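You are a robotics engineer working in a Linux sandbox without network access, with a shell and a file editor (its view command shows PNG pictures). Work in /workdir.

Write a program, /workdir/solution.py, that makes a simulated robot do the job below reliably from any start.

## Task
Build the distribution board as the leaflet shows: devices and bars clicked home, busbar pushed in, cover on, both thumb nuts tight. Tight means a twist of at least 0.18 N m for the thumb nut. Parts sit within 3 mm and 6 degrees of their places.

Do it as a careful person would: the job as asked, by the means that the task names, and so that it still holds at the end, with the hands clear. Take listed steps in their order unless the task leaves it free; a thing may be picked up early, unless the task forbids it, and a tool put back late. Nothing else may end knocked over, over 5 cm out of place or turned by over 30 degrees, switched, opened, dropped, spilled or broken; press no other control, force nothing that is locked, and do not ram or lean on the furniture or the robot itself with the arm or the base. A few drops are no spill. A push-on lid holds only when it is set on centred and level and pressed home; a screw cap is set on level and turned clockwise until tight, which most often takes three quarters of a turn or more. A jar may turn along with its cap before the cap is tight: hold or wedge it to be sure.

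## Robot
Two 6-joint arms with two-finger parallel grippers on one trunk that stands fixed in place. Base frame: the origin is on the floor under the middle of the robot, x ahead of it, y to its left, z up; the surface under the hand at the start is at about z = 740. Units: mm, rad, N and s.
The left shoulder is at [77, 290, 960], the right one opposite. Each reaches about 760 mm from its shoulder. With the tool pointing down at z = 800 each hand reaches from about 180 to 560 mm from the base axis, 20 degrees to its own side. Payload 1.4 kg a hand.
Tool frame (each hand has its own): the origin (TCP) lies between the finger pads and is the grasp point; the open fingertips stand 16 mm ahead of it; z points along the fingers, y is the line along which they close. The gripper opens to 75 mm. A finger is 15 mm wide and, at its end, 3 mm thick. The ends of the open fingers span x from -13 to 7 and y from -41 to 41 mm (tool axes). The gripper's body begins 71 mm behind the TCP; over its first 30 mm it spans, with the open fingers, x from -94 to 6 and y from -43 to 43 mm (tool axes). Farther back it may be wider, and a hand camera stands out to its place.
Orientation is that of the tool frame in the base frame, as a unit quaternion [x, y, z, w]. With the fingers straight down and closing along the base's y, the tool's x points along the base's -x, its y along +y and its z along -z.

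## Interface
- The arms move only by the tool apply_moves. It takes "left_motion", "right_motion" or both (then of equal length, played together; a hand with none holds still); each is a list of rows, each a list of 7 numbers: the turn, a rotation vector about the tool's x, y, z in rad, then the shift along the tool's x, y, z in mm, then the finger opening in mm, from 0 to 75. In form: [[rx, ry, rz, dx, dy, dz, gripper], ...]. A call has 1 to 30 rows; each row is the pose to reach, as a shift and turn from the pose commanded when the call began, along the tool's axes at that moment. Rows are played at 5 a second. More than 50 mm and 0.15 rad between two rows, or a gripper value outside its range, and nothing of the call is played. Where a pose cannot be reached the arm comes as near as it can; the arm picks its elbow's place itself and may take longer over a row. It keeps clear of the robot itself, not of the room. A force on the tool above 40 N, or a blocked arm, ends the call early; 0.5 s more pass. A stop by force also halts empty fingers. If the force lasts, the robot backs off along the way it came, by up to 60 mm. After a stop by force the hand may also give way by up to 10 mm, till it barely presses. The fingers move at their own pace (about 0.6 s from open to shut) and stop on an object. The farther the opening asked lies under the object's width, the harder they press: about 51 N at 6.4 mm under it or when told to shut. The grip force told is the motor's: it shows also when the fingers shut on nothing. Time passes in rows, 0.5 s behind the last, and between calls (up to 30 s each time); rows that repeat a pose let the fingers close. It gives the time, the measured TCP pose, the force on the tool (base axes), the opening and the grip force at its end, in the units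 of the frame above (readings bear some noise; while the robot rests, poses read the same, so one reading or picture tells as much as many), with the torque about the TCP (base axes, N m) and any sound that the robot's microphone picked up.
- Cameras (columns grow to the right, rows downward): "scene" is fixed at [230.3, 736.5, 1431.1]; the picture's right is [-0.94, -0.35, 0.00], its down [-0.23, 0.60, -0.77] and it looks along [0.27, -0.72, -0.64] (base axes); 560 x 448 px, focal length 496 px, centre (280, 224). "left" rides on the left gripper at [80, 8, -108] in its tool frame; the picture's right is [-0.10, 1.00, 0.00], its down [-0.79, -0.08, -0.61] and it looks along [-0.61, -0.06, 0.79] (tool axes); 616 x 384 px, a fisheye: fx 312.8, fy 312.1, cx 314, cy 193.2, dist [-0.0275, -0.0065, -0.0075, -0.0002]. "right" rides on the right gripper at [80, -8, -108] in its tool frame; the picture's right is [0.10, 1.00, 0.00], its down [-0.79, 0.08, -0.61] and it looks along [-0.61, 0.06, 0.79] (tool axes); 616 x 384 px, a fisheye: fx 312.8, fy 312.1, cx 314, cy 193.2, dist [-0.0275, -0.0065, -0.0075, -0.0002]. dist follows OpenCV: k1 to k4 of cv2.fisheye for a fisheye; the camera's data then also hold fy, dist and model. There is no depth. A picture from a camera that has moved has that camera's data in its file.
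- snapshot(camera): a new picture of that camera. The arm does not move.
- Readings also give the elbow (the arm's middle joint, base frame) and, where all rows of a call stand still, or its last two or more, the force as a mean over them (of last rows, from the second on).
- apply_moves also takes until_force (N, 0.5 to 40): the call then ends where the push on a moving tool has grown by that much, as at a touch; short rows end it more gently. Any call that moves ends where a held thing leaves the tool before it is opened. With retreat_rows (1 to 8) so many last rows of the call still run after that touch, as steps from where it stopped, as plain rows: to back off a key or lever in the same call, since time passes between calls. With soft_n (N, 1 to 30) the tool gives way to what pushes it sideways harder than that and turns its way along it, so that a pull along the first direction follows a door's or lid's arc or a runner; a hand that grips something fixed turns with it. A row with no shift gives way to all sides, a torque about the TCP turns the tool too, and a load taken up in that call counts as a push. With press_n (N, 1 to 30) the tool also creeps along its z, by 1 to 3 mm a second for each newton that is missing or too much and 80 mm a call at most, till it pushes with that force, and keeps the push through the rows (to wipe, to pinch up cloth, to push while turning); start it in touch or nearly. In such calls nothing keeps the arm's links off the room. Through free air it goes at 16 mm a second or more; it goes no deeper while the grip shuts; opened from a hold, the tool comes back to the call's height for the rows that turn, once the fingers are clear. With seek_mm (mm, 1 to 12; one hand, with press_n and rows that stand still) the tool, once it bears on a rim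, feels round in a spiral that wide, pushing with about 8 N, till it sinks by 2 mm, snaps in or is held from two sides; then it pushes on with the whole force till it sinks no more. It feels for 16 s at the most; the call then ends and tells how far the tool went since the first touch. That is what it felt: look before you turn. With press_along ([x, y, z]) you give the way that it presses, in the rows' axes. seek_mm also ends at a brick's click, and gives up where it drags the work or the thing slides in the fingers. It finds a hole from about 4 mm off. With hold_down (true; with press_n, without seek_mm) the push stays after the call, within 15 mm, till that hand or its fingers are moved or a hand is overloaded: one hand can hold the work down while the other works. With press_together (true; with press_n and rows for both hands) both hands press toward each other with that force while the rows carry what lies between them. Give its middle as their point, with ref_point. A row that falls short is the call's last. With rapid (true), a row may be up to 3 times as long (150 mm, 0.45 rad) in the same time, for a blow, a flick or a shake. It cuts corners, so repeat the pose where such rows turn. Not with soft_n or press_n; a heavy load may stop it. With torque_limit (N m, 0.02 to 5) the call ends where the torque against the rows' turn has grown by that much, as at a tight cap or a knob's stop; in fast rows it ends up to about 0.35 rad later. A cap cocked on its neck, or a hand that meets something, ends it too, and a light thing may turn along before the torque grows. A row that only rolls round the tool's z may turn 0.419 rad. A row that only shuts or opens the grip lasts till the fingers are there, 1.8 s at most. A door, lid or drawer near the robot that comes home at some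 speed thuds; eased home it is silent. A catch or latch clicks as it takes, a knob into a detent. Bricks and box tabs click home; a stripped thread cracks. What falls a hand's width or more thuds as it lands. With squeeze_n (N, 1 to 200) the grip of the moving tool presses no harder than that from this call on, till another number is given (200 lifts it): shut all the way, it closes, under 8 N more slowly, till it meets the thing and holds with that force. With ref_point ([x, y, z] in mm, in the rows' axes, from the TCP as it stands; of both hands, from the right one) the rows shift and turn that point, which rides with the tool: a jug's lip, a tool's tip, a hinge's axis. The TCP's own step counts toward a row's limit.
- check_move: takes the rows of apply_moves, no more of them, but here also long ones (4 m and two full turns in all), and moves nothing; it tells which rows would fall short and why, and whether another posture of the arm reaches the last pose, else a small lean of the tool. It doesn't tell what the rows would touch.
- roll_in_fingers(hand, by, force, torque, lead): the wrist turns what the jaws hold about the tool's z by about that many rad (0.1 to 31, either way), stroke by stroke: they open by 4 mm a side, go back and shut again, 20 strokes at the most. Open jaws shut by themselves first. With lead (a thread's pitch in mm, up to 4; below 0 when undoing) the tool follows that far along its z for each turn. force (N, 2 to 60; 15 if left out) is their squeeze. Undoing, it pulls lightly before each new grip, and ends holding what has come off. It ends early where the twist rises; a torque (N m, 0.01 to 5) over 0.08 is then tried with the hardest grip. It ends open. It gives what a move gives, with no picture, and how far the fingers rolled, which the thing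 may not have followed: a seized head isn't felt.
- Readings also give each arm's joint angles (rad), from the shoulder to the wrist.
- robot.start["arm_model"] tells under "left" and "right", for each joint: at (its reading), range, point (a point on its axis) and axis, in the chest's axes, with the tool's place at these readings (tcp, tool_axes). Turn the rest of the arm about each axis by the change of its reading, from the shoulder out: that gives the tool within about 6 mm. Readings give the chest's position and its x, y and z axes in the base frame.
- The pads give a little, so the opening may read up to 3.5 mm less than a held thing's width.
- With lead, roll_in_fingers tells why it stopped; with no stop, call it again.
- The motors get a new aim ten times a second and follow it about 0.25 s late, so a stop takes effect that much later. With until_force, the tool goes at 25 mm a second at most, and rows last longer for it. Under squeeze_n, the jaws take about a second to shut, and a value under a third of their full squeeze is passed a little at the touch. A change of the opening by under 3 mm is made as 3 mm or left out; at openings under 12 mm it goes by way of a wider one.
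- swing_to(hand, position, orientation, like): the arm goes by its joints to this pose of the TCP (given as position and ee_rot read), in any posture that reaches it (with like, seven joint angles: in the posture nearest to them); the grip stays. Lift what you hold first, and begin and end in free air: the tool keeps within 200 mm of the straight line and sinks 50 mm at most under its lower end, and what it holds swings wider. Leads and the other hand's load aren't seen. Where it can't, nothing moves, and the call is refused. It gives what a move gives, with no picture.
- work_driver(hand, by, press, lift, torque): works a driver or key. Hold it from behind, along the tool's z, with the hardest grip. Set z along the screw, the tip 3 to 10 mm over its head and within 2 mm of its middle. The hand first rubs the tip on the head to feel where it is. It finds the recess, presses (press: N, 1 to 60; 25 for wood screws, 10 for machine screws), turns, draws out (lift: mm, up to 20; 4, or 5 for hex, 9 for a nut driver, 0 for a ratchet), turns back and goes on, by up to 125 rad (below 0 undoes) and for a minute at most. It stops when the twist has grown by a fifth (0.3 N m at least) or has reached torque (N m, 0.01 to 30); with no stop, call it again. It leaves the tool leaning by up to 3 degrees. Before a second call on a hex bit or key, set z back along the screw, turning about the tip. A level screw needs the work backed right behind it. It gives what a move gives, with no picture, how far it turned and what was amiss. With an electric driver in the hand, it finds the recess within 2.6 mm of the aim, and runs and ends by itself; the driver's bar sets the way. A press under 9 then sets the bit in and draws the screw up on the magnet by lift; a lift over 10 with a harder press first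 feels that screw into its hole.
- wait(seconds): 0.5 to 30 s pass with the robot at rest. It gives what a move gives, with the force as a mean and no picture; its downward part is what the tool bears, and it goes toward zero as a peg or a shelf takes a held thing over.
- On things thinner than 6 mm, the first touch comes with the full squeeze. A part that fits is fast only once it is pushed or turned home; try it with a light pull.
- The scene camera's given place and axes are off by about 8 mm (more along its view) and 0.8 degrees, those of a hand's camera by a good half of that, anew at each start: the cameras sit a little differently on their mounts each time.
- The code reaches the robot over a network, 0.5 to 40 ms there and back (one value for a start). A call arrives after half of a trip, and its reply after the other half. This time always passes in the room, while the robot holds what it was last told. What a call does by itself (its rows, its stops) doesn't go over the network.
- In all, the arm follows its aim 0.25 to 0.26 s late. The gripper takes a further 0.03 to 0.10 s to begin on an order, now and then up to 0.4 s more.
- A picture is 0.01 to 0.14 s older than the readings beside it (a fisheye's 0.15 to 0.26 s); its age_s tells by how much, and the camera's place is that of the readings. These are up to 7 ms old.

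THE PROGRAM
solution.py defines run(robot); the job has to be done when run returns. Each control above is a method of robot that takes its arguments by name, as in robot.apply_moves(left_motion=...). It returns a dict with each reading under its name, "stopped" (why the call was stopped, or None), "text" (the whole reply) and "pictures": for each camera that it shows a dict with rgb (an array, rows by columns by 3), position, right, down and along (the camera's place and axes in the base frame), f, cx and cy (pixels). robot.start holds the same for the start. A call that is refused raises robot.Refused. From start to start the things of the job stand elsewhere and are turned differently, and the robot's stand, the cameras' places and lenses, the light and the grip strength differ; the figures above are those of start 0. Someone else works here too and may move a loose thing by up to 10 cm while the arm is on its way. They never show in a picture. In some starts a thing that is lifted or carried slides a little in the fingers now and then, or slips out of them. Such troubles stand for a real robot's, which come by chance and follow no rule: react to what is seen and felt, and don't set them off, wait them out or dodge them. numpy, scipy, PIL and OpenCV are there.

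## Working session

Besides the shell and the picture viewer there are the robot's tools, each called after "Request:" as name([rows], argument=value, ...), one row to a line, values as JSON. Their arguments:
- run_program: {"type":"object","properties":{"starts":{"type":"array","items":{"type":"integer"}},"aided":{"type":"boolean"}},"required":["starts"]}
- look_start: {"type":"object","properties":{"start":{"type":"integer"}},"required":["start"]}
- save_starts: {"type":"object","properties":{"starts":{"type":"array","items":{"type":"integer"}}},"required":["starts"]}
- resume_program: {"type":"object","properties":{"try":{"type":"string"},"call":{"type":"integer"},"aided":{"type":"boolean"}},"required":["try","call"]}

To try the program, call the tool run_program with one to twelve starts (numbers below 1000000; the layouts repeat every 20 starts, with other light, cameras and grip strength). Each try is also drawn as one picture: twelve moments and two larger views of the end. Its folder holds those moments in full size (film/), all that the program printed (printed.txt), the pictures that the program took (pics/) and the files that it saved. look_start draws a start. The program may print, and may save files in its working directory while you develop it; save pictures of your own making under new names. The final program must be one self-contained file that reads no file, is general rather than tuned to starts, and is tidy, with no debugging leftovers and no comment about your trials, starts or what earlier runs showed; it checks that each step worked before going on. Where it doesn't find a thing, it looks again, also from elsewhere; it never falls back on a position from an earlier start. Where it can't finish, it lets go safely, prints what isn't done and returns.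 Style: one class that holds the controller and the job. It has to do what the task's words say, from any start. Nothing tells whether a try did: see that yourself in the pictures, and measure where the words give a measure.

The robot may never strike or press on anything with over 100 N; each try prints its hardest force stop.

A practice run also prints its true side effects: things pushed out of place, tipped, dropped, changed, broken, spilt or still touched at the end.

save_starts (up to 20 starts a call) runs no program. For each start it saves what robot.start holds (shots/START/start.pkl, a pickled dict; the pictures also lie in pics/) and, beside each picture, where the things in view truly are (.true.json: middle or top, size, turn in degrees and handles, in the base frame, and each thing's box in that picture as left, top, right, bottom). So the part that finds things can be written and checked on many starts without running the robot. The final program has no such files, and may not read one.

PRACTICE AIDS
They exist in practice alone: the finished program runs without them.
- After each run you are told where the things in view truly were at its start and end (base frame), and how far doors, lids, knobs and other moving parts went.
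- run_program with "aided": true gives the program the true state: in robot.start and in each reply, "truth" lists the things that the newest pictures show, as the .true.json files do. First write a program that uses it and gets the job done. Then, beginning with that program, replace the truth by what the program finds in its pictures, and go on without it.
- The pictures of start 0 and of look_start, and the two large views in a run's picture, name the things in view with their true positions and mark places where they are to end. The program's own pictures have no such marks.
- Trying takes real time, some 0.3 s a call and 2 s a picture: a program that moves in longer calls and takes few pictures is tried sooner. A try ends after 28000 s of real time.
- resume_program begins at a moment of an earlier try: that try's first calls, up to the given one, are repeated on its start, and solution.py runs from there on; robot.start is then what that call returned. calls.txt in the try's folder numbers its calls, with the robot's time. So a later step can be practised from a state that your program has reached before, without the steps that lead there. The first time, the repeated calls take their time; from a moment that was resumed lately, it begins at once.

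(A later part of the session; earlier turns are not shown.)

```bash
cd /workdir && cat src/o_plan.py src/q_nuts.py src/r_job.py src/z_run.py
```

```text
    # ---- planning how to take a part and where to put it

    def reach_costs(self, arm, tools):
        """The cost of taking up tool poses, of seeing them from before, and of leaving them upward or backward."""
        room = [slack(arm.chain, motor_angles(arm.chain, arm.errors, pose))
                for pose in (tools, shift(z=30) @ tools, tools @ shift(z=-HOVER))]
        eyes = (tools @ (shift(z=-HOVER) @ arm.mount))[..., :3, 3]
        costs = penalty(np.min(room, 0), 0.05, 0.12) + 5 * behind_trunk(eyes, tools[..., :3, 3])
        for other, tool in self.mishaps:
            if other is arm:
                alike = (tools[..., :3, :3] * tool[:3, :3]).sum((-1, -2)) > 2.8
                costs = costs + 5 * alike * (np.linalg.norm(tools[..., :3, 3] - tool[:3, 3], axis=-1) < 50)
        return costs

    def room_cost(self, arm, tool, width, solids, spare=SPARE):
        """The cost of the nearness of other things to the hand and the arm at a grip."""
        balls = np.vstack([finger_balls(width), swept(finger_balls(min(width + spare, 75)))])
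        fingers = clearance(solids, carry_balls(tool, balls), 8)
        if fingers < 1:
            return np.inf
        body = self.gap(arm, motor_angles(arm.chain, arm.errors, tool), solids, swept(arm.balls))
        return penalty(fingers, 1, 2) + penalty(body, 4, 8)

    def holding_cost(self, arm, tool, width, solids):
        return self.reach_costs(arm, tool) + self.room_cost(arm, tool, width, solids)

    def table_cost(self, tool, width):
        """Like room_cost, on a bare table."""
        fingers, body = ((balls[:, :3] @ tool[2, :3] - balls[:, 3]).min() + tool[2, 3] - TABLE_TOP
                         for balls in (finger_balls(width), self.arms[0].balls))
        return penalty(min(fingers, 8), 1, 2) + penalty(min(body, 25), 4, 8)

    def grip_costs(self, sort, pose, solids, skew=0):
        """For each arm and each grip, the cost of holding a part so at a pose."""
        sort.grips = sort.grips or grips_of(sort)
        tools = skewed(pose @ sort.grips.poses, skew)
        costs = np.array([self.reach_costs(arm, tools) for arm in self.arms])
        costs[:, (tools[:, 2, 2] > -0.4) | (np.abs(tools[:, 2, 1]) > 0.75)] = np.inf
        for side, number in np.argwhere(np.isfinite(costs)):
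            costs[side, number] += self.room_cost(self.arms[side], tools[number], sort.grips.widths[number], solids)
        return costs

    def room_on_table(self, points, part, shunned=()):
        """How far points on the table are from its edge, from all things but a part, and from the space round shunned parts."""
        solids = solids_of([self.leaflet, (TRUNK, np.eye(4))] + self.things(without=part))
        points = points * (1, 1, 0) + (TABLE_TOP + 4) * Z
        return np.min([gaps(solids, points).min(1), within(self.outline, points) - 10]
                      + [np.linalg.norm(points - middle_of(other), axis=1) - 100 for other in shunned], 0)

    def free_sites(self, part, shunned):
        """Places and headings on the table that leave room for a part."""
        form = part.sort.form
        radius = np.linalg.norm(form.high - form.low) / 2
        spots = np.array(list(itertools.product(range(280, 620, 20), range(-500, 501, 20), [TABLE_TOP])))
        room = self.room_on_table(spots, part, shunned) - min(radius, 60)
        merit, sites = np.where(room > 12, np.minimum(room, 70) - 0.06 * np.abs(spots[:, 1]), -np.inf), []
        while np.isfinite(merit.max()) and len(sites) < 500:
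            sites += [site for site in (shift(*spots[merit.argmax()]) @ turn(Z, yaw) for yaw in range(0, 360, 20)) if radius < 60
                      or self.room_on_table(carry(site, form.points[::9] - part.sort.middle), part, shunned).min() > 15]
            merit[np.linalg.norm(spots - spots[merit.argmax()], axis=1) < 75] = -np.inf
        return np.array(sites)

    def free_places(self, part, shunned):
        """Poses in which a part may be set down, and the rough cost of each grip there."""
        sort, grips, sites = part.sort, part.sort.grips, self.free_sites(part, shunned)
        awry = part.pose[2, 2] < -0.9 or not resting(sort, part.pose)
        places, costs = [], []
        for stance in sort.stances:
            if len(sites) and (awry or stance[2, 2] > 0.9 or stance[2, :3] @ part.pose[2, :3] > 0.9):
                stance = shift(*-carry(stance, sort.middle)[:2]) @ stance
                bare = np.array([self.table_cost(sites[0] @ stance @ pose, width) for pose, width in zip(grips.poses, grips.widths)])
                axes = (stance @ grips.poses)[:, 2]
                usable = np.isfinite(bare) & (axes[:, 2] < -0.4) & (np.abs(axes[:, 1]) < 0.3)
                tools = sites[:, None] @ (stance @ grips.poses[usable] @ shift(z=-15))
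                places.append(sites @ stance)
                costs.append(np.full((len(sites), 2, len(bare)), np.inf, np.float32))
                for side, arm in enumerate(self.arms):
                    room = slack(arm.chain, angles_of(arm.chain, tools) - arm.errors[:6])
                    costs[-1][:, side, usable] = penalty(room, 0.15, 0.2) + bare[usable]
        return (np.concatenate(places), np.concatenate(costs)) if places else ([], [])

    def plan(self, part, seat, aside=False, shunned=()):
        """The next move that brings a part toward its seat: an arm, a grip and maybe a place to set it down on the way."""
        sort, solids = part.sort, self.obstacles(without=part)
        firsts = [self.grip_costs(sort, part.pose, solids)]
        if firsts[0].min() > 3:
            firsts += [self.grip_costs(sort, part.pose, solids, skew) + (skew / 10) ** 2 + np.where(sort.grips.widths > 46, np.inf, 0)
                       for skew in SKEWS[1:]]
        first = np.min(firsts, 0) + sort.grips.costs
        grips, twins = sort.grips, [seat @ twin for twin in sort.twins]
        lasts = np.array([self.grip_costs(sort, self.board @ twin, self.obstacles(part, self.mounted_before(sort, seat)))
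                          for twin in twins])
        last = lasts.min(0) + 4 * (1 - grips.poses[:, :3, 2] @ sort.entry.way)
        if sort is NUT:
            stroke = np.isfinite(lasts + np.roll(lasts, 1, 0)).sum(0)
            last += 45 / (stroke + 0.1) + np.linalg.norm((grips.poses @ np.r_[self.arms[0].chain.wrist, 1])[:, :2], axis=1) / 12

        def move(costs, place=None):
            side, number = least(costs)
            return Record(arm=self.arms[side], grip=grips.poses[number], width=grips.widths[number], place=place,
                          seat=twins[lasts[:, side, number].argmin()], cost=costs.min(), taking=first[side, number],
                          skew=SKEWS[np.argmin([costs[side, number] for costs in firsts])])

        direct = move(first + last + (np.inf if aside else 0))
        if direct.cost <= first.min() + last.min() + REGRIP:
            return direct
        places, between = self.free_places(part, shunned)
        checked = set()
        for _ in range(300 if len(places) else 0):
            totals, steps = cheapest_way(first, between, last, grips.costs)
            if totals.min() >= direct.cost:
                break
            if checked.issuperset(steps):
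                return move(totals, places[steps[0][0]])
            for spot, side, number in set(steps) - checked:
                exact = self.holding_cost(self.arms[side], places[spot] @ grips.poses[number], grips.widths[number], solids)
                if exact > between[spot, side, number] + 1:
                    alike = (grips.poses[:, :3, :3] * grips.poses[number, :3, :3]).sum((1, 2)) > 2.95
                    between[spot, side, alike] = np.maximum(between[spot, side, alike], exact)
                between[spot, side, number] = exact
            checked.update(steps)
        return direct

    def mounted_before(self, sort, seat):
        """The parts that the board holds when it is a seat's turn."""
        count = [step[1] is seat for step in LEAFLET].index(True)
        return self.mounted + [Record(sort=sort, seat=seat) for sort, seat in LEAFLET[len(self.mounted):count]]

    def in_the_way(self, part):
        """The loose parts that must go for a part to be taken most easily."""
        costs = self.grip_costs(part.sort, part.pose, solids_of(self.furniture() + self.fixtures())) + part.sort.grips.costs
        near = [(other, solids_of([(other.sort.form, other.pose)])) for other in self.loose
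                if other is not part and np.linalg.norm(middle_of(other) - middle_of(part)) < 280]
        best = Record(cost=np.inf, parts=[])
        for side, number in np.transpose(np.unravel_index(costs.argsort(None), costs.shape)):
            if costs[side, number] >= best.cost:
                break
            tool, width = part.pose @ part.sort.grips.poses[number], part.sort.grips.widths[number]
            parts = [other for other, solids in near if self.room_cost(self.arms[side], tool, width, solids) > 2.5]
            best = min(best, Record(cost=costs[side, number] + 2 * REGRIP * len(parts), parts=parts), key=lambda way: way.cost)
        return best.parts

    def fingertip(self, spots, way, solids):
        """The arm and the tool pose, with its tip at the origin, that can press most easily along a way at all of some spots."""
        tools = np.array([turn(Z, heading) @ turn(Y, lean) @ turn(Z, roll - heading) @ DOWN @ shift(*-TIP)
                          for lean in range(0, 65, 5) for heading in range(0, 360, 15) for roll in range(0, 360, 15)])
        slant = tools[:, :3, 2] @ way
        costs = np.array([np.max([self.reach_costs(arm, shift(*spot) @ tools) for spot in spots], 0) for arm in self.arms])
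        costs += np.where(slant > 0.45, 25 * (1 - slant), np.inf)
        best = Record(cost=np.inf)
        for side, number in np.transpose(np.unravel_index(costs.argsort(None)[:1500], costs.shape)):
            if costs[side, number] >= best.cost - 0.5:
                break
            arm, tool = self.arms[side], tools[number]
            room = max(self.room_cost(arm, shift(*spot - 5 * way) @ tool, 0, solids, spare=0) for spot in spots)
            best = min(best, Record(cost=costs[side, number] + room, arm=arm, tool=tool), key=lambda option: option.cost)
        return best

    def ease_of(self, part, pose, solids):
        """A cost of taking a part at a pose that is low only if there are several ways, and else shrinks toward the arms."""
        costs = np.sort(self.grip_costs(part.sort, pose, solids) + part.sort.grips.costs, None)[:6]
        return np.minimum(costs, 20).mean() + min(np.linalg.norm(arm.chain.foot - pose[:3, 3]) for arm in self.arms) / 30

    def plan_drag(self, part):
        """A straight slide after which a part is easier to take, with the fingertip that does it, or None."""
        solids, points = self.obstacles(without=part), carry(part.pose, part.sort.form.points[::3])
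        balls = np.c_[points[:, :2], np.maximum(points[:, 2], points[:, 2].min() + 4), np.zeros(len(points))]
        now, options = self.ease_of(part, part.pose, solids), []
        needed = min(clearance(solids, balls) - 0.5, 3)
        for heading, length in itertools.product(range(0, 360, 20), (30, 60, 100, 140)):
            way = carry(turn(Z, heading), length * X)
            if (within(self.outline, [middle_of(part) + way])[0] > 50
                    and all(clearance(solids, balls + np.r_[way * k / length, 0]) > needed for k in range(5, length + 15, 5))):
                options.append((self.ease_of(part, shift(*way) @ part.pose, solids) + length / 60, way))
        spot = top_spot(part.sort.form, part.pose)
        for cost, way in sorted(options, key=lambda option: option[0])[:8]:
            finger = self.fingertip([spot, spot + way / 2, spot + way], -Z, solids) if cost < now else None
            if finger and np.isfinite(finger.cost):
                return Record(arm=finger.arm, tool=shift(*spot) @ finger.tool, way=way)
        return None
    # ---- thumb nuts

    def find_stud(self, arm, seat):
        """Feels the held nut onto its stud; tells whether it sank.

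        The camera errs mostly along its line of sight, so the height of a first touch also tells the error sideways."""
        sight = inverse(seat)[:3, :3] @ (seat[:3, 3] + STUD_TOP * Z - (self.tool(arm) @ arm.mount)[:3, 3])
        slant = sight[:2] / sight[2]

        def place():
            return (inverse(seat) @ self.pose(arm))[:3, 3]

        def touch(spot, height):
            self.settle(arm, seat @ shift(*spot, height + 6), 0.9, tries=5)
            self.servo(arm, seat @ shift(*spot, height + 2))
            self.push(arm, seat @ shift(*spot, height - 3), -2 * Z)
            return place()[2]

        top = touch(2.5 * unit(slant)[::-1] * (1, -1), STUD_TOP)
        centre = slant * (top + FLEX - STUD_TOP)
        self.log("NUT top", top, centre)  # dev
        for attempt in range(4 if abs(top - STUD_TOP) < 8 else 0):
            self.glide(arm, seat @ shift(*place()[:2], top + 7))
            touch(centre, top)
            drag = 1.0
            for count in range(10 + 5 * attempt):
                miss = place() - (*centre, top)
                self.log("  chord", count, miss, drag)  # dev
                if miss[2] < -1.8 or np.linalg.norm(miss[:2]) > 5.5:
                    break
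                spot = centre + min(1.2 + 0.25 * count, 3.5) * np.array([np.cos(2.4 * count), np.sin(2.4 * count)])
                way = unit(spot - place()[:2])
                self.push(arm, seat @ shift(*spot, top), seat[:3, :3] @ np.r_[drag * way, -2.5], step=6.0)
                drag = np.clip(drag + 0.25 * (spot - place()[:2]) @ way, 0, 4.5)
            self.push(arm, seat @ shift(*place()[:2], top - 6), -4 * Z)
            if 4.5 < top - place()[2] < 9:
                self.push(arm, self.pose(arm), -Z)
                return True
        return False

    def stroke_ends(self, arm, seat):
        """How far, in degrees, the hand may turn about a stud: counterclockwise and clockwise."""
        solids = self.obstacles()

        def free(degrees):
            tool = seat @ turn(Z, degrees) @ arm.grip
            return (slack(arm.chain, motor_angles(arm.chain, arm.errors, tool)) > 0.06
                    and np.isfinite(self.room_cost(arm, tool, arm.width, solids)))

        return [[0, *itertools.takewhile(free, range(0, 48 * step, step))][-1] for step in (5, -5)]

    def sweep(self, arm, seat, start, end, force=0):
        """Rows that turn the hand about a stud, bearing down on it."""
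        return [self.bearing(arm, seat @ turn(Z, degrees), -force * Z)
                for degrees in np.linspace(start, end, int(abs(end - start) / 7.5) + 2)]

    def screw_on(self, arm, seat):
        """Puts the held nut on its stud and turns it down, stroke by stroke; tells whether it is tight."""
        part = arm.held
        if not self.find_stud(arm, seat):
            self.glide(arm, shift(z=18) @ self.pose(arm))
            return False
        found = inverse(seat) @ self.tool(arm)
        arm.grip = centred = frame(arm.grip[:3, :3], (0, 0, 12)) @ shift(*-PAD)
        start, end = self.stroke_ends(arm, seat)
        start -= (start - end) % 45 * (start - end > 45)
        arm.grip, spin, turned, torque = found, 0, 0, 0
        self.log("NUT ends", start, end)  # dev
        while torque < TIGHT and turned < 9 * 360 and start - end > 15 and self.holding(arm):
            if spin > end:
                step = min(spin - end, 3 if torque > 0.22 else 10 if turned > 5.5 * 360 else 52)
                self.play(arm, self.sweep(arm, seat, spin, spin - step, 3)[1:], 0)
                spin, turned, torque = spin - step, turned + step, self.read(arm, "ft_torque")[2]
                self.log("NUT step", turned, spin, untwist(inverse(seat @ turn(Z, spin)) @ self.pose(arm))[[0,1,2,5]] * [1,1,1,57.3], torque, self.read(arm, "width"), self.probe(arm, seat))  # dev
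            else:
                rest = self.sweep(arm, seat, end, end)
                arm.grip, spin = centred, start
                back = self.sweep(arm, seat, end, start)
                self.play(arm, rest + back[:1] + back + back[-1:] * 4, [0] * 2 + [arm.width + SPARE] * (len(back) + 2) + [0] * 3)
        if arm.held:
            self.let_go(arm)
            if torque < TIGHT:
                self.lose(part)
        return torque >= TIGHT
    # ---- the job

    def seat_of(self, part):
        return next(seat for sort, seat in LEAFLET[len(self.mounted):] if sort is part.sort)

    def advance(self, part, aside=False, shunned=()):
        """Makes one move that brings a part nearer to its seat; tells whether there was any to make."""
        move = self.plan(part, self.seat_of(part), aside, shunned)
        if not move.taking < 8 and len(shunned) < 2:
            for other in self.in_the_way(part):
                if not any(other is spared for spared in shunned) and self.advance(other, True, (*shunned, part)):
                    return True
        if not (move.taking < 10 and np.isfinite(move.cost)) and self.drag(part):
            return True
        if not np.isfinite(move.cost):
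            self.log("NONE", part.sort.name)  # dev
            return False
        self.log_plan(part, move)  # dev
        if self.pick(part, move):
            if move.place is None:
                self.install(move.arm, move.seat)
            else:
                self.set_down(move.arm, move.place)
        return True

    def part_to_clear(self):
        """A loose part that lies awry, or that the growing assembly would hide, or None."""
        for part in self.loose:
            if not part.cleared:
                now, later = (self.grip_costs(part.sort, part.pose, solids_of(self.furniture() + self.fixtures(mounted))).min()
                              for mounted in (self.mounted, self.mounted_before(part.sort, self.seat_of(part))))
                if later > min(now + 0.7, 5) or not resting(part.sort, part.pose):
                    return part
                part.cleared = True
        return None

    def next_part(self):
        """The part for the leaflet's next step: one that was left on the board, or else the easiest to take."""
        return min(self.needed(), key=lambda part: (resting(part.sort, part.pose),
                                                    self.grip_costs(part.sort, part.pose, self.obstacles(part)).min()))

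    def build(self):
        """Works through the leaflet, till it is done or one step has taken too many tries."""
        tries = 0
        while len(self.mounted) < len(LEAFLET) and tries < 28:
            count = len(self.mounted)
            self.checkpoint("step")  # dev
            if not all(any(self.put_back(arm) for _ in range(3)) for arm in self.arms if arm.held):
                break
            self.find_missing()
            if not self.needed():
                break
            part = self.part_to_clear() if tries < 14 else None
            if part:
                self.log("EARLY", part.sort.name)  # dev
                pose = part.pose
                part.cleared = not self.advance(part, True) or apart(pose, part.pose)[0] > 50
            elif not self.advance(part := self.next_part()):
                self.lose(part)
                tries += 6
            tries = tries + 1 if len(self.mounted) == count else 0

    def work(self):
        """Does the job, takes the hands clear, and tells what is not done."""
        try:
            self.look_round()
            self.build()
        except self.robot.Refused as refusal:
            print("The robot refused a move:", refusal)
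        for arm in self.readiest_arms():
            if arm.held:
                self.put_back(arm)
            self.park(arm)
        for sort, _ in LEAFLET[len(self.mounted):]:
            print("Not done:", sort.name)
def run(robot):
    robot = Counting(robot)  # dev
    BoardBuilder(robot).work()
```

```bash
cd /workdir && cat src/p_handle.py; cat dev/hooks.py
```

```text
    # ---- handling parts

    def best_fit(self, views, form, expected, starts, others, firm, enough):
        """Fits a shape from one start after another, till one of them shows enough of its edges."""
        best = Record(score=-1)
        for start in starts:
            best = max(best, fit_pose(views, form, start, (14, 10, 7, 5, 3, 2, 2), others, firm, expected), key=lambda fit: fit.score)
            if best.score > enough:
                break
        return best

    def refit(self, part, view, spread=15):
        """Fits a loose part, whose place is known within some millimetres, to a view."""
        starts = [shift(x, y) @ part.pose for x, y in itertools.product((0, -spread / 2, spread / 2), repeat=2)]
        return self.best_fit([view], part.sort.form, part.pose, starts, self.things(without=part),
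                             leeway(part.sort, part.pose, spread, 10), 0.55)

    def locate(self, part, view, spread=15):
        """The pose at which a view shows a loose part, or None if it is not there any more. A hidden part is taken on trust."""
        fit = self.refit(part, view, spread)
        gain, area = colour_gain(view, part.sort.form, fit.pose, self.things(without=part), 2)
        self.log("refit", part.sort.name, fit.score, gain / (area + 1), fit.count, fit.pose[:3, 3] - part.pose[:3, 3], apart(fit.pose, part.pose)[1])  # dev
        if fit.count < 20:
            return part.pose
        if fit.score < 0.3 or gain < -0.25 * area:
            self.lose(part)
            return None
        part.pose = grounded(part.sort, fit.pose) if resting(part.sort, part.pose) else fit.pose
        return fit.pose

    def check_grip(self, view):
        """Finds how the part sits in the fingers."""
        arm = view.arm
        slides = [np.eye(4), shift(z=6), shift(x=6), shift(x=-6)] + [turn(Y, degrees) for degrees in (-10, 10, -22, 22)]
        starts = [self.tool(arm) @ shift(*PAD) @ slide @ shift(*-PAD) @ inverse(arm.grip) for slide in slides]
        firm = firmness(arm.grip @ shift(*PAD), (4, 0.4, 4), (1, 6, 1))
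        fit = self.best_fit([view], arm.held.sort.form, starts[0], starts, self.things(), firm, 0.5)
        self.log("grip", fit.score, fit.count, untwist(inverse(arm.grip) @ inverse(fit.pose) @ self.tool(arm)) * [1, 1, 1, 57, 57, 57])  # dev
        arm.grip = inverse(fit.pose) @ self.tool(arm)

    def holding(self, arm):
        """Tells whether a hand still holds its part; if not, that part counts as lost."""
        if arm.held and not -5 < self.read(arm, "width") - arm.width < 2.5:
            self.log("LOST", arm.held.sort.name, self.read(arm, "width"), arm.width)  # dev
            part, tool = arm.held, self.tool(arm)
            self.let_go(arm)
            self.lose(part)
            self.mishaps.append((arm, tool))
        return arm.held is not None

    def take_aim(self, part, move):
        """Brings the open hand before a loose part; gives the tool pose that takes it, or None if the move does not fit."""
        def tool_at(pose):
            return skewed(pose @ move.grip, move.skew)

        arm, planned = move.arm, tool_at(part.pose)
        sight = unit(middle_of(part) - (planned @ shift(z=-HOVER) @ arm.mount)[:3, 3])
        # A low camera hardly tells how far away a part is, so it looks from above first.
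        overview = sight[2] > -0.55 and self.look_at(arm, middle_of(part), 0.4 * sight - Z, 200)
        if overview and self.locate(part, overview) is None:
            return None
        hover = tool_at(part.pose) @ shift(z=-HOVER)
        if not self.travel(arm, self.posture(arm, hover), min(move.width + SPARE, 75)):
            return None
        seen = self.locate(part, self.snap(arm), 2 if overview else 15)
        if seen is None or np.greater(apart(tool_at(seen), hover @ shift(z=HOVER)), (16, 10)).any():
            return None
        cost = self.holding_cost(arm, tool_at(part.pose), move.width, self.obstacles(without=part))
        self.log("aim", cost, move.taking, apart(tool_at(part.pose), planned)[0])  # dev
        return tool_at(seen) if cost < move.taking + 4 or apart(tool_at(part.pose), planned)[0] < 3 else None

    def pick(self, part, move):
        """Takes a loose part; tells whether it is held."""
        arm, planned = move.arm, skewed(part.pose @ move.grip, move.skew)
        tool = self.take_aim(part, move)
        if tool is None:
            self.log("REPLAN")  # dev
            self.mishaps.append((arm, planned))
            return False
        arrived = (self.settle(arm, tool @ shift(z=-22), 1.6) and np.linalg.norm(self.servo(arm, tool @ shift(z=-8))) < 9
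                   and self.settle(arm, tool, 1.2, tries=3))
        if not arrived:
            self.log("BLOCKED PICK")  # dev
            self.mishaps.append((arm, planned))
            self.glide(arm, tool @ shift(z=-HOVER))
            return False
        off = untwist(inverse(tool) @ self.tool(arm))
        self.hold(arm, 2, 0)
        self.hold(arm, 2)
        arm.held, arm.grip, arm.width = part, move.grip @ twist(off * (1, 0, 1, 0, 1, 0)), move.width
        self.loose = [other for other in self.loose if other is not part]
        if self.holding(arm):
            self.glide(arm, shift(z=18) @ self.pose(arm))
        return self.holding(arm)

    def let_go(self, arm):
        """Eases off, opens the fingers and draws them back."""
        part, arm.held = arm.held, None
        part.pose, arm.grip = self.pose(arm), np.eye(4)
        self.aim_at(arm, self.angles(arm) + 0.5 * arm.trim, 25.0)
        tool = self.tool(arm)
        self.hold(arm, 2, min(max(arm.width, self.read(arm, "width")) + SPARE, 75))
        self.glide(arm, tool @ shift(z=-HOVER), 14.0)

    def set_down(self, arm, place):
        """Stands the held part on the table; tells whether the hand is free."""
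        part = arm.held
        arrived = self.travel(arm, self.posture(arm, shift(z=20) @ place))
        if arrived:
            self.check_grip(self.snap(arm))
        if not (arrived and np.isfinite(self.holding_cost(arm, shift(z=4) @ place @ arm.grip, arm.width, self.obstacles()))):
            self.mishaps.append((arm, place @ arm.grip))
            return arm.held is None
        self.settle(arm, shift(z=7) @ place, 2.0)
        self.push(arm, shift(z=-2) @ place, -3 * Z, step=4.0)
        self.log("down", untwist(inverse(place) @ self.pose(arm)) * [1, 1, 1, 57, 57, 57])  # dev
        if self.holding(arm):
            self.let_go(arm)
            self.loose.append(part)
            part.pose = grounded(part.sort, part.pose)
            if apart(part.pose, place)[1] > 15:
                self.lose(part)
        return True

    def put_back(self, arm):
        """Sets the held part down wherever that is easiest, tilted if it has turned too far in the fingers."""
        part, solids = arm.held, self.obstacles()
        level = self.free_places(part, ())[0]
        tilted = DOWN @ inverse(arm.grip)
        tilted = shift(*-carry(tilted, part.sort.middle)[:2], -carry(tilted, part.sort.form.corners)[..., 2].min()) @ tilted
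        places = np.concatenate([level, [shift(*carry(place, part.sort.middle)[:2], TABLE_TOP) @ turn(Z, 40 * k) @ tilted
                                         for k, place in enumerate(level)]])
        tools = places @ arm.grip
        costs = (self.reach_costs(arm, tools) + np.linalg.norm(tools[:, :3, 3] - self.tool(arm)[:3, 3], axis=1) / 200
                 + np.repeat((0, 15), len(level)) + [self.table_cost(tool, arm.width) for tool in tools])
        options = [(costs[k] + self.room_cost(arm, tools[k], arm.width, solids), k) for k in costs.argsort()[:80]]
        return any(self.set_down(arm, places[k]) for cost, k in sorted(options)[:2] if np.isfinite(cost))

    def drag(self, part):
        """Slides a part that is hard to take where it lies, with a fingertip on its top; tells whether it tried."""
        slide = self.plan_drag(part)
        if slide is None:
            return False
        arm, planned = slide.arm, middle_of(part)
        self.log("DRAG", part.sort.name, arm.name, planned, slide.way, slide.tool[:3, 2])  # dev
        arrived = self.travel(arm, self.posture(arm, shift(z=30) @ slide.tool @ shift(z=-20)), 0)
        seen = self.locate(part, self.snap(arm)) if arrived else None
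        if seen is None or np.linalg.norm(carry(seen, part.sort.middle) - planned) > 15:
            self.mishaps.append((arm, slide.tool))
            return True
        tool = shift(*carry(seen, part.sort.middle) - planned) @ slide.tool
        self.settle(arm, shift(z=8) @ tool, 1.5)
        self.push(arm, tool, -4 * Z, TIP)
        shares = np.linspace(0, 1, int(np.linalg.norm(slide.way) / 5))
        self.play(arm, [self.bearing(arm, shift(*share * slide.way) @ tool, -4 * Z, TIP) + arm.trim for share in shares])
        self.glide(arm, shift(z=30) @ self.tool(arm))
        part.pose = shift(*slide.way) @ part.pose
        self.lose(part)
        return True

    # ---- fitting parts

    def sight_assembly(self, view, others):
        """The pose of the board as one view finds it, which is the most exact for that hand near that place."""
        form = joined([(BOARD, np.eye(4))] + [(part.sort.form, part.seat) for part in self.mounted])
        others = others + [(part.sort.form, part.pose) for part in self.loose]
        starts = [shift(*view.camera[:3, :2] @ step) @ self.board for step in itertools.product((0, -6, 6), repeat=2)]
        fit = self.best_fit([view], form, self.board, starts, others, firmness(np.eye(4), 2.5, 0.3), 0.4)
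        self.log("local board", fit.score, fit.count, untwist(inverse(self.board) @ fit.pose) * [1, 1, 1, 57, 57, 57])  # dev
        return fit.pose

    def before(self, sort, seat, distance, aside=0.0):
        """The pose on the board of a part that is on its way into a seat."""
        return shift(*aside * sort.entry.aside - distance * sort.entry.way) @ seat

    def stand_by(self, arm, seat):
        """The posture in which a held part waits near its seat for the last look."""
        sort, solids, balls = arm.held.sort, self.obstacles(), self.riding_balls(arm, ())
        postures = [self.posture(arm, self.board @ self.before(sort, seat, sort.entry.lead + extra, aside))
                    for extra, aside in ((5, 14), (5, 9), (17, 14), (17, 9), (32, 9))]
        return max(postures, key=lambda angles: min(self.gap(arm, angles, solids, balls), 9, 200 * slack(arm.chain, angles)))

    def ease_in(self, arm, board, seat):
        """Creeps up to a seat, and enters it only once the part is in line."""
        sort = arm.held.sort
        way, depth = board[:3, :3] @ sort.entry.way, sort.entry.depth
        self.settle(arm, board @ self.before(sort, seat, sort.entry.lead, 5), 1.5, tries=4)
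        for distance in np.arange(sort.entry.lead - 5, depth + 7, -5):
            self.servo(arm, board @ self.before(sort, seat, distance, 5))
        distance = depth + 6.0
        while distance > depth - 4:
            miss = self.servo(arm, board @ self.before(sort, seat, distance, 0.3))
            distance -= 2.2 if np.linalg.norm(np.cross(miss, way)) < 0.9 or distance < depth + 1 else 0.6
        for distance in np.arange(distance - 2, 0, -5):
            self.servo(arm, board @ self.before(sort, seat, distance))

    def drive(self, arm, pose, way, forces, point=(0, 0, 0)):
        """Pushes harder and harder till something clicks, then eases off; tells whether it did."""
        clicks = self.clicks
        for force in forces:
            whole = self.push(arm, pose, force * way, point)
            self.log("PUSH", force, untwist(inverse(pose) @ self.pose(arm)) * [1, 1, 1, 57, 57, 57])  # dev
            if self.clicks > clicks or not whole:
                break
        self.push(arm, pose, 2 * way, point)
        return self.clicks > clicks

    def inspect(self, arm, part, seat):
        """Looks at a part that should be in its seat; tells whether it is, and the board's pose."""
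        view = self.snap(arm)
        board = self.sight_assembly(view, [(part.sort.form, self.board @ seat)])
        others = [(form, board @ inverse(self.board) @ pose) for form, pose in self.fixtures()]
        starts = [board @ self.before(part.sort, seat, distance) for distance in (0, 5, part.sort.entry.depth)]
        fit = self.best_fit([view], part.sort.form, starts[0], starts, others, firmness(np.eye(4), 4, 3), 0.5)
        self.log("INSPECT", part.sort.name, fit.score, fit.count, untwist(inverse(board @ seat) @ fit.pose) * [1, 1, 1, 57, 57, 57])  # dev
        part.pose = self.board @ inverse(board) @ fit.pose
        return fit.score > 0.25 and np.less(apart(fit.pose, board @ seat), (3.2, 5)).all(), board

    def press_home(self, part, seat, board):
        """Presses a part that lies in its seat with shut fingers; tells whether it clicked."""
        way, spot = board[:3, :3] @ part.sort.entry.way, carry(board @ seat, part.sort.entry.button)
        solids = solids_of(self.furniture() + self.things() + [(part.sort.form, self.board @ seat)])
        best = self.fingertip([carry(self.board @ seat, part.sort.entry.button)], way, solids)
        self.log("PRESS", best.cost, best.cost < 99 and (best.arm.name, best.tool[:3, 2]))  # dev
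        if not np.isfinite(best.cost):
            return False
        arm, tool = best.arm, shift(*spot) @ best.tool
        self.loose.append(part)
        away = shift(*-14 * way) @ tool @ shift(z=-10)
        arrived = self.travel(arm, self.posture(arm, away), 0)
        self.loose.pop()
        if not arrived:
            self.mishaps.append((arm, tool))
            return False
        tool = self.sight_assembly(self.snap(arm), [(part.sort.form, part.pose)]) @ inverse(board) @ tool
        self.settle(arm, shift(*-5 * way) @ tool, 1.0)
        self.servo(arm, tool)
        clicked = self.drive(arm, tool, unit(2 * way + tool[:3, 2]), (6, 14, 20, 24, 28, 32), TIP)
        self.glide(arm, away)
        return clicked

    def push_in(self, arm, board, seat):
        """Pushes the held part into a seat, and tells whether it is home; one that sticks is drawn back."""
        part, sort, clicks = arm.held, arm.held.sort, self.clicks
        self.ease_in(arm, board, seat)
        way, snug = board[:3, :3] @ sort.entry.way, board[:3, :3] @ sort.entry.snug
        if snug.any():
            self.push(arm, board @ seat, 0.5 * way + 4 * snug, step=8.0)
        self.push(arm, board @ seat, 5 * way + 2 * snug)
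        short = (board @ seat - self.pose(arm))[:3, 3] @ way
        self.log("SHORT", short)  # dev
        self.checkpoint("in", arm=arm, seat=seat, board=board)  # dev
        forces = (9,) if sort.entry.button is None else (10, 15, 19, 23, 27)
        clicked = self.clicks > clicks or short < 7 and self.drive(arm, board @ seat, way, forces)
        short = (board @ seat - self.pose(arm))[:3, 3] @ way
        self.log("SHORT", short, clicked)  # dev
        if not self.holding(arm):
            return False
        if not clicked and short > 3.5:
            self.glide(arm, board @ self.before(sort, seat, sort.entry.lead + 5, 2))
            return False
        self.let_go(arm)
        placed, board = self.inspect(arm, part, seat)
        if clicked or placed and (sort.entry.button is None or any(self.press_home(part, seat, board) for _ in range(2))):
            return True
        self.loose.append(part)
        return False

    def install(self, arm, seat):
        """Brings the held part into a seat, in up to three goes."""
        part = arm.held
        for _ in range(3):
            if not (self.holding(arm) and self.travel(arm, self.stand_by(arm, seat))):
                break
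            view = self.snap(arm)
            self.check_grip(view)
            board = self.sight_assembly(view, [(part.sort.form, self.pose(arm))])
            hand = carry_balls(self.board @ seat @ arm.grip, np.vstack([arm.balls, finger_balls(arm.width)]))
            if clearance(self.obstacles(), hand) < -1.5:
                self.log("GRIP WONT DO")  # dev
                break
            if self.screw_on(arm, board @ seat) if part.sort is NUT else self.push_in(arm, board, seat):
                part.seat = seat
                self.mounted.append(part)
                return
        self.mishaps.append((arm, self.board @ seat @ arm.grip))
import pickle, time, os, json
np.set_printoptions(precision=2,suppress=True,linewidth=220)
_LOG=open('log.txt','w',buffering=1); _N=[0]; _T0=time.time()
class Counting:
    def __init__(self,r): self.r=r; self.start=r.start; self.Refused=r.Refused
    def __getattr__(self,k):
        f=getattr(self.r,k)
        def g(**kw): _N[0]+=1; return f(**kw)
        return g
def _log(self,*a): print('%.1f'%self.reading['clock'],*[('%.2f'%x if isinstance(x,float) else x) for x in a],file=_LOG)
def _extra(r): return ' | '.join(l[:300] for l in r['text'].split('\n') if not l.startswith(('left_','right_','chest','clock','stops so','right joints','left joints')))
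LIMIT=2400
def _log_move(self,arm,rows,options):
    if self.reading['clock']>LIMIT: raise RuntimeError('time limit')
    r=self.reading; m=self.read_pose(arm)
    _log(self,'  #%d'%_N[0],arm.name[0],len(rows),'rows',m[:3,3].round(1),'err',(m[:3,3]-arm.aim[:3,3]).round(1),'F',self.read(arm,'ft_force'),'w',r[arm.name+'_width'],'g',r[arm.name+'_grasp_force'],options or '',_extra(r))
_V=[0]
def _log_view(self,view,reply):
    view.n=_V[0]; _V[0]+=1; a=view.arm
    self.truth=reply.get('truth')
    pickle.dump(dict(hand=a.name,rgb=reply['pictures'][a.name]['rgb'],lens=a.lens,opening=view.opening,angles=view.angles,chain=a.chain,errors=a.errors,mount=a.mount,board=self.board,truth=reply.get('truth'),clock=self.reading['clock'],grip=a.grip,held=a.held and a.held.sort.name,loose=[(p.sort.name,p.pose) for p in self.loose],mounted=[(p.sort.name,p.seat) for p in self.mounted],other=[(o.chain,o.errors,self.angles(o)) for o in self.arms if o is not a][0]),open('v%03d.pkl'%view.n,'wb'))
    _log(self,'  #%d'%_N[0],'view',view.n,a.name)
def _log_plan(self,p,m):
    lean=lambda P:np.degrees(np.arccos(-(P@m.grip)[2,2]))
    self.log('PLAN',p.sort.name,m.arm.name,m.cost,'w',m.width,'lean',lean(p.pose),lean(self.board@m.seat if m.place is None else m.place),'skew',m.skew,'at',middle_of(p).round(),'seat' if m.place is None else m.place[:3,3],'real %.0f cpu %.0f'%(time.time()-_T0,time.process_time()))
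_SHARED={**{s.name:s for s,_ in LEAFLET},**{'seat%d'%k:s for k,(_,s) in enumerate(LEAFLET)}}
def _checkpoint(self,tag,**extra):
    class P(pickle.Pickler):
        def persistent_id(s,o):
            for k,v in _SHARED.items():
                if v is o: return k
    with open('cp%04d.pkl'%_N[0],'wb') as f: P(f).dump(({k:v for k,v in self.__dict__.items() if k not in('robot','reading','views')},extra))
    self.log('CHECKPOINT',tag,_N[0])
def restore(robot,run,call):
    class U(pickle.Unpickler):
        def persistent_load(s,k): return _SHARED[k]
    d,extra=U(open('/workdir/runs/%s/cp%04d.pkl'%(run,call),'rb')).load()
    b=BoardBuilder.__new__(BoardBuilder); b.__dict__.update(d); b.robot=Counting(robot); b.reading=robot.start; _N[0]=call
    return b,Record(**extra)
BoardBuilder.log=_log; BoardBuilder.log_move=_log_move; BoardBuilder.log_view=_log_view; BoardBuilder.log_plan=_log_plan; BoardBuilder.checkpoint=_checkpoint
BoardBuilder.probe=lambda *a:''
```

```bash
cd /workdir && ls runs | tail -15; export OMP_NUM_THREADS=1 OPENBLAS_NUM_THREADS=1; (python dev/dettest2.py 033_start229 033_start222 033_start234 033_start236 031_start200 031_start203 > /tmp/o1 2>&1 & python dev/dettest2.py 032_start220 032_start231 032_start225 032_start232 031_start207 031_start211 > /tmp/o2 2>&1; wait); cat /tmp/o1 /tmp/o2
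```

```text
030_start112
030_start114
030_start116
031_start200
031_start203
031_start207
031_start211
032_start220
032_start225
032_start231
032_start232
033_start222
033_start229
033_start234
033_start236
033_start229 [152, -544, 896, -544, 896, 756, 152, 756] 16 22 27 s min col 0.36
033_start222 [140, -544, 896, -544, 896, 756, 140, 756] 17 17 19 s min col 0.35
033_start234 [152, -492, 896, -492, 896, 756, 152, 756] 17 17 16 s min col 0.46
033_start236 [144, -544, 896, -544, 896, 756, 144, 756] 17 17 20 s min col 0.41
031_start200 [136, -592, 896, -592, 896, 756, 136, 756] 17 18 19 s min col 0.37
031_start203 [162, -594, 915, -581, 891, 769, 138, 756] 17 19 22 s min col 0.39
032_start220 [136, -592, 896, -592, 896, 756, 136, 756] 17 17 19 s min col 0.35
032_start231 [200, -600, 896, -600, 896, 756, 200, 756] 17 17 19 s min col 0.40
032_start225 [123, -601, 875, -621, 911, 743, 159, 763] 17 17 20 s min col 0.32
032_start232 [166, -638, 936, -611, 888, 783, 117, 756] 17 18 20 s min col 0.46
031_start207 [131, -505, 896, -518, 918, 747, 153, 761] 17 34 23 s min col 0.40
031_start211 [196, -600, 896, -600, 896, 756, 196, 756] 17 17 19 s min col 0.23
```

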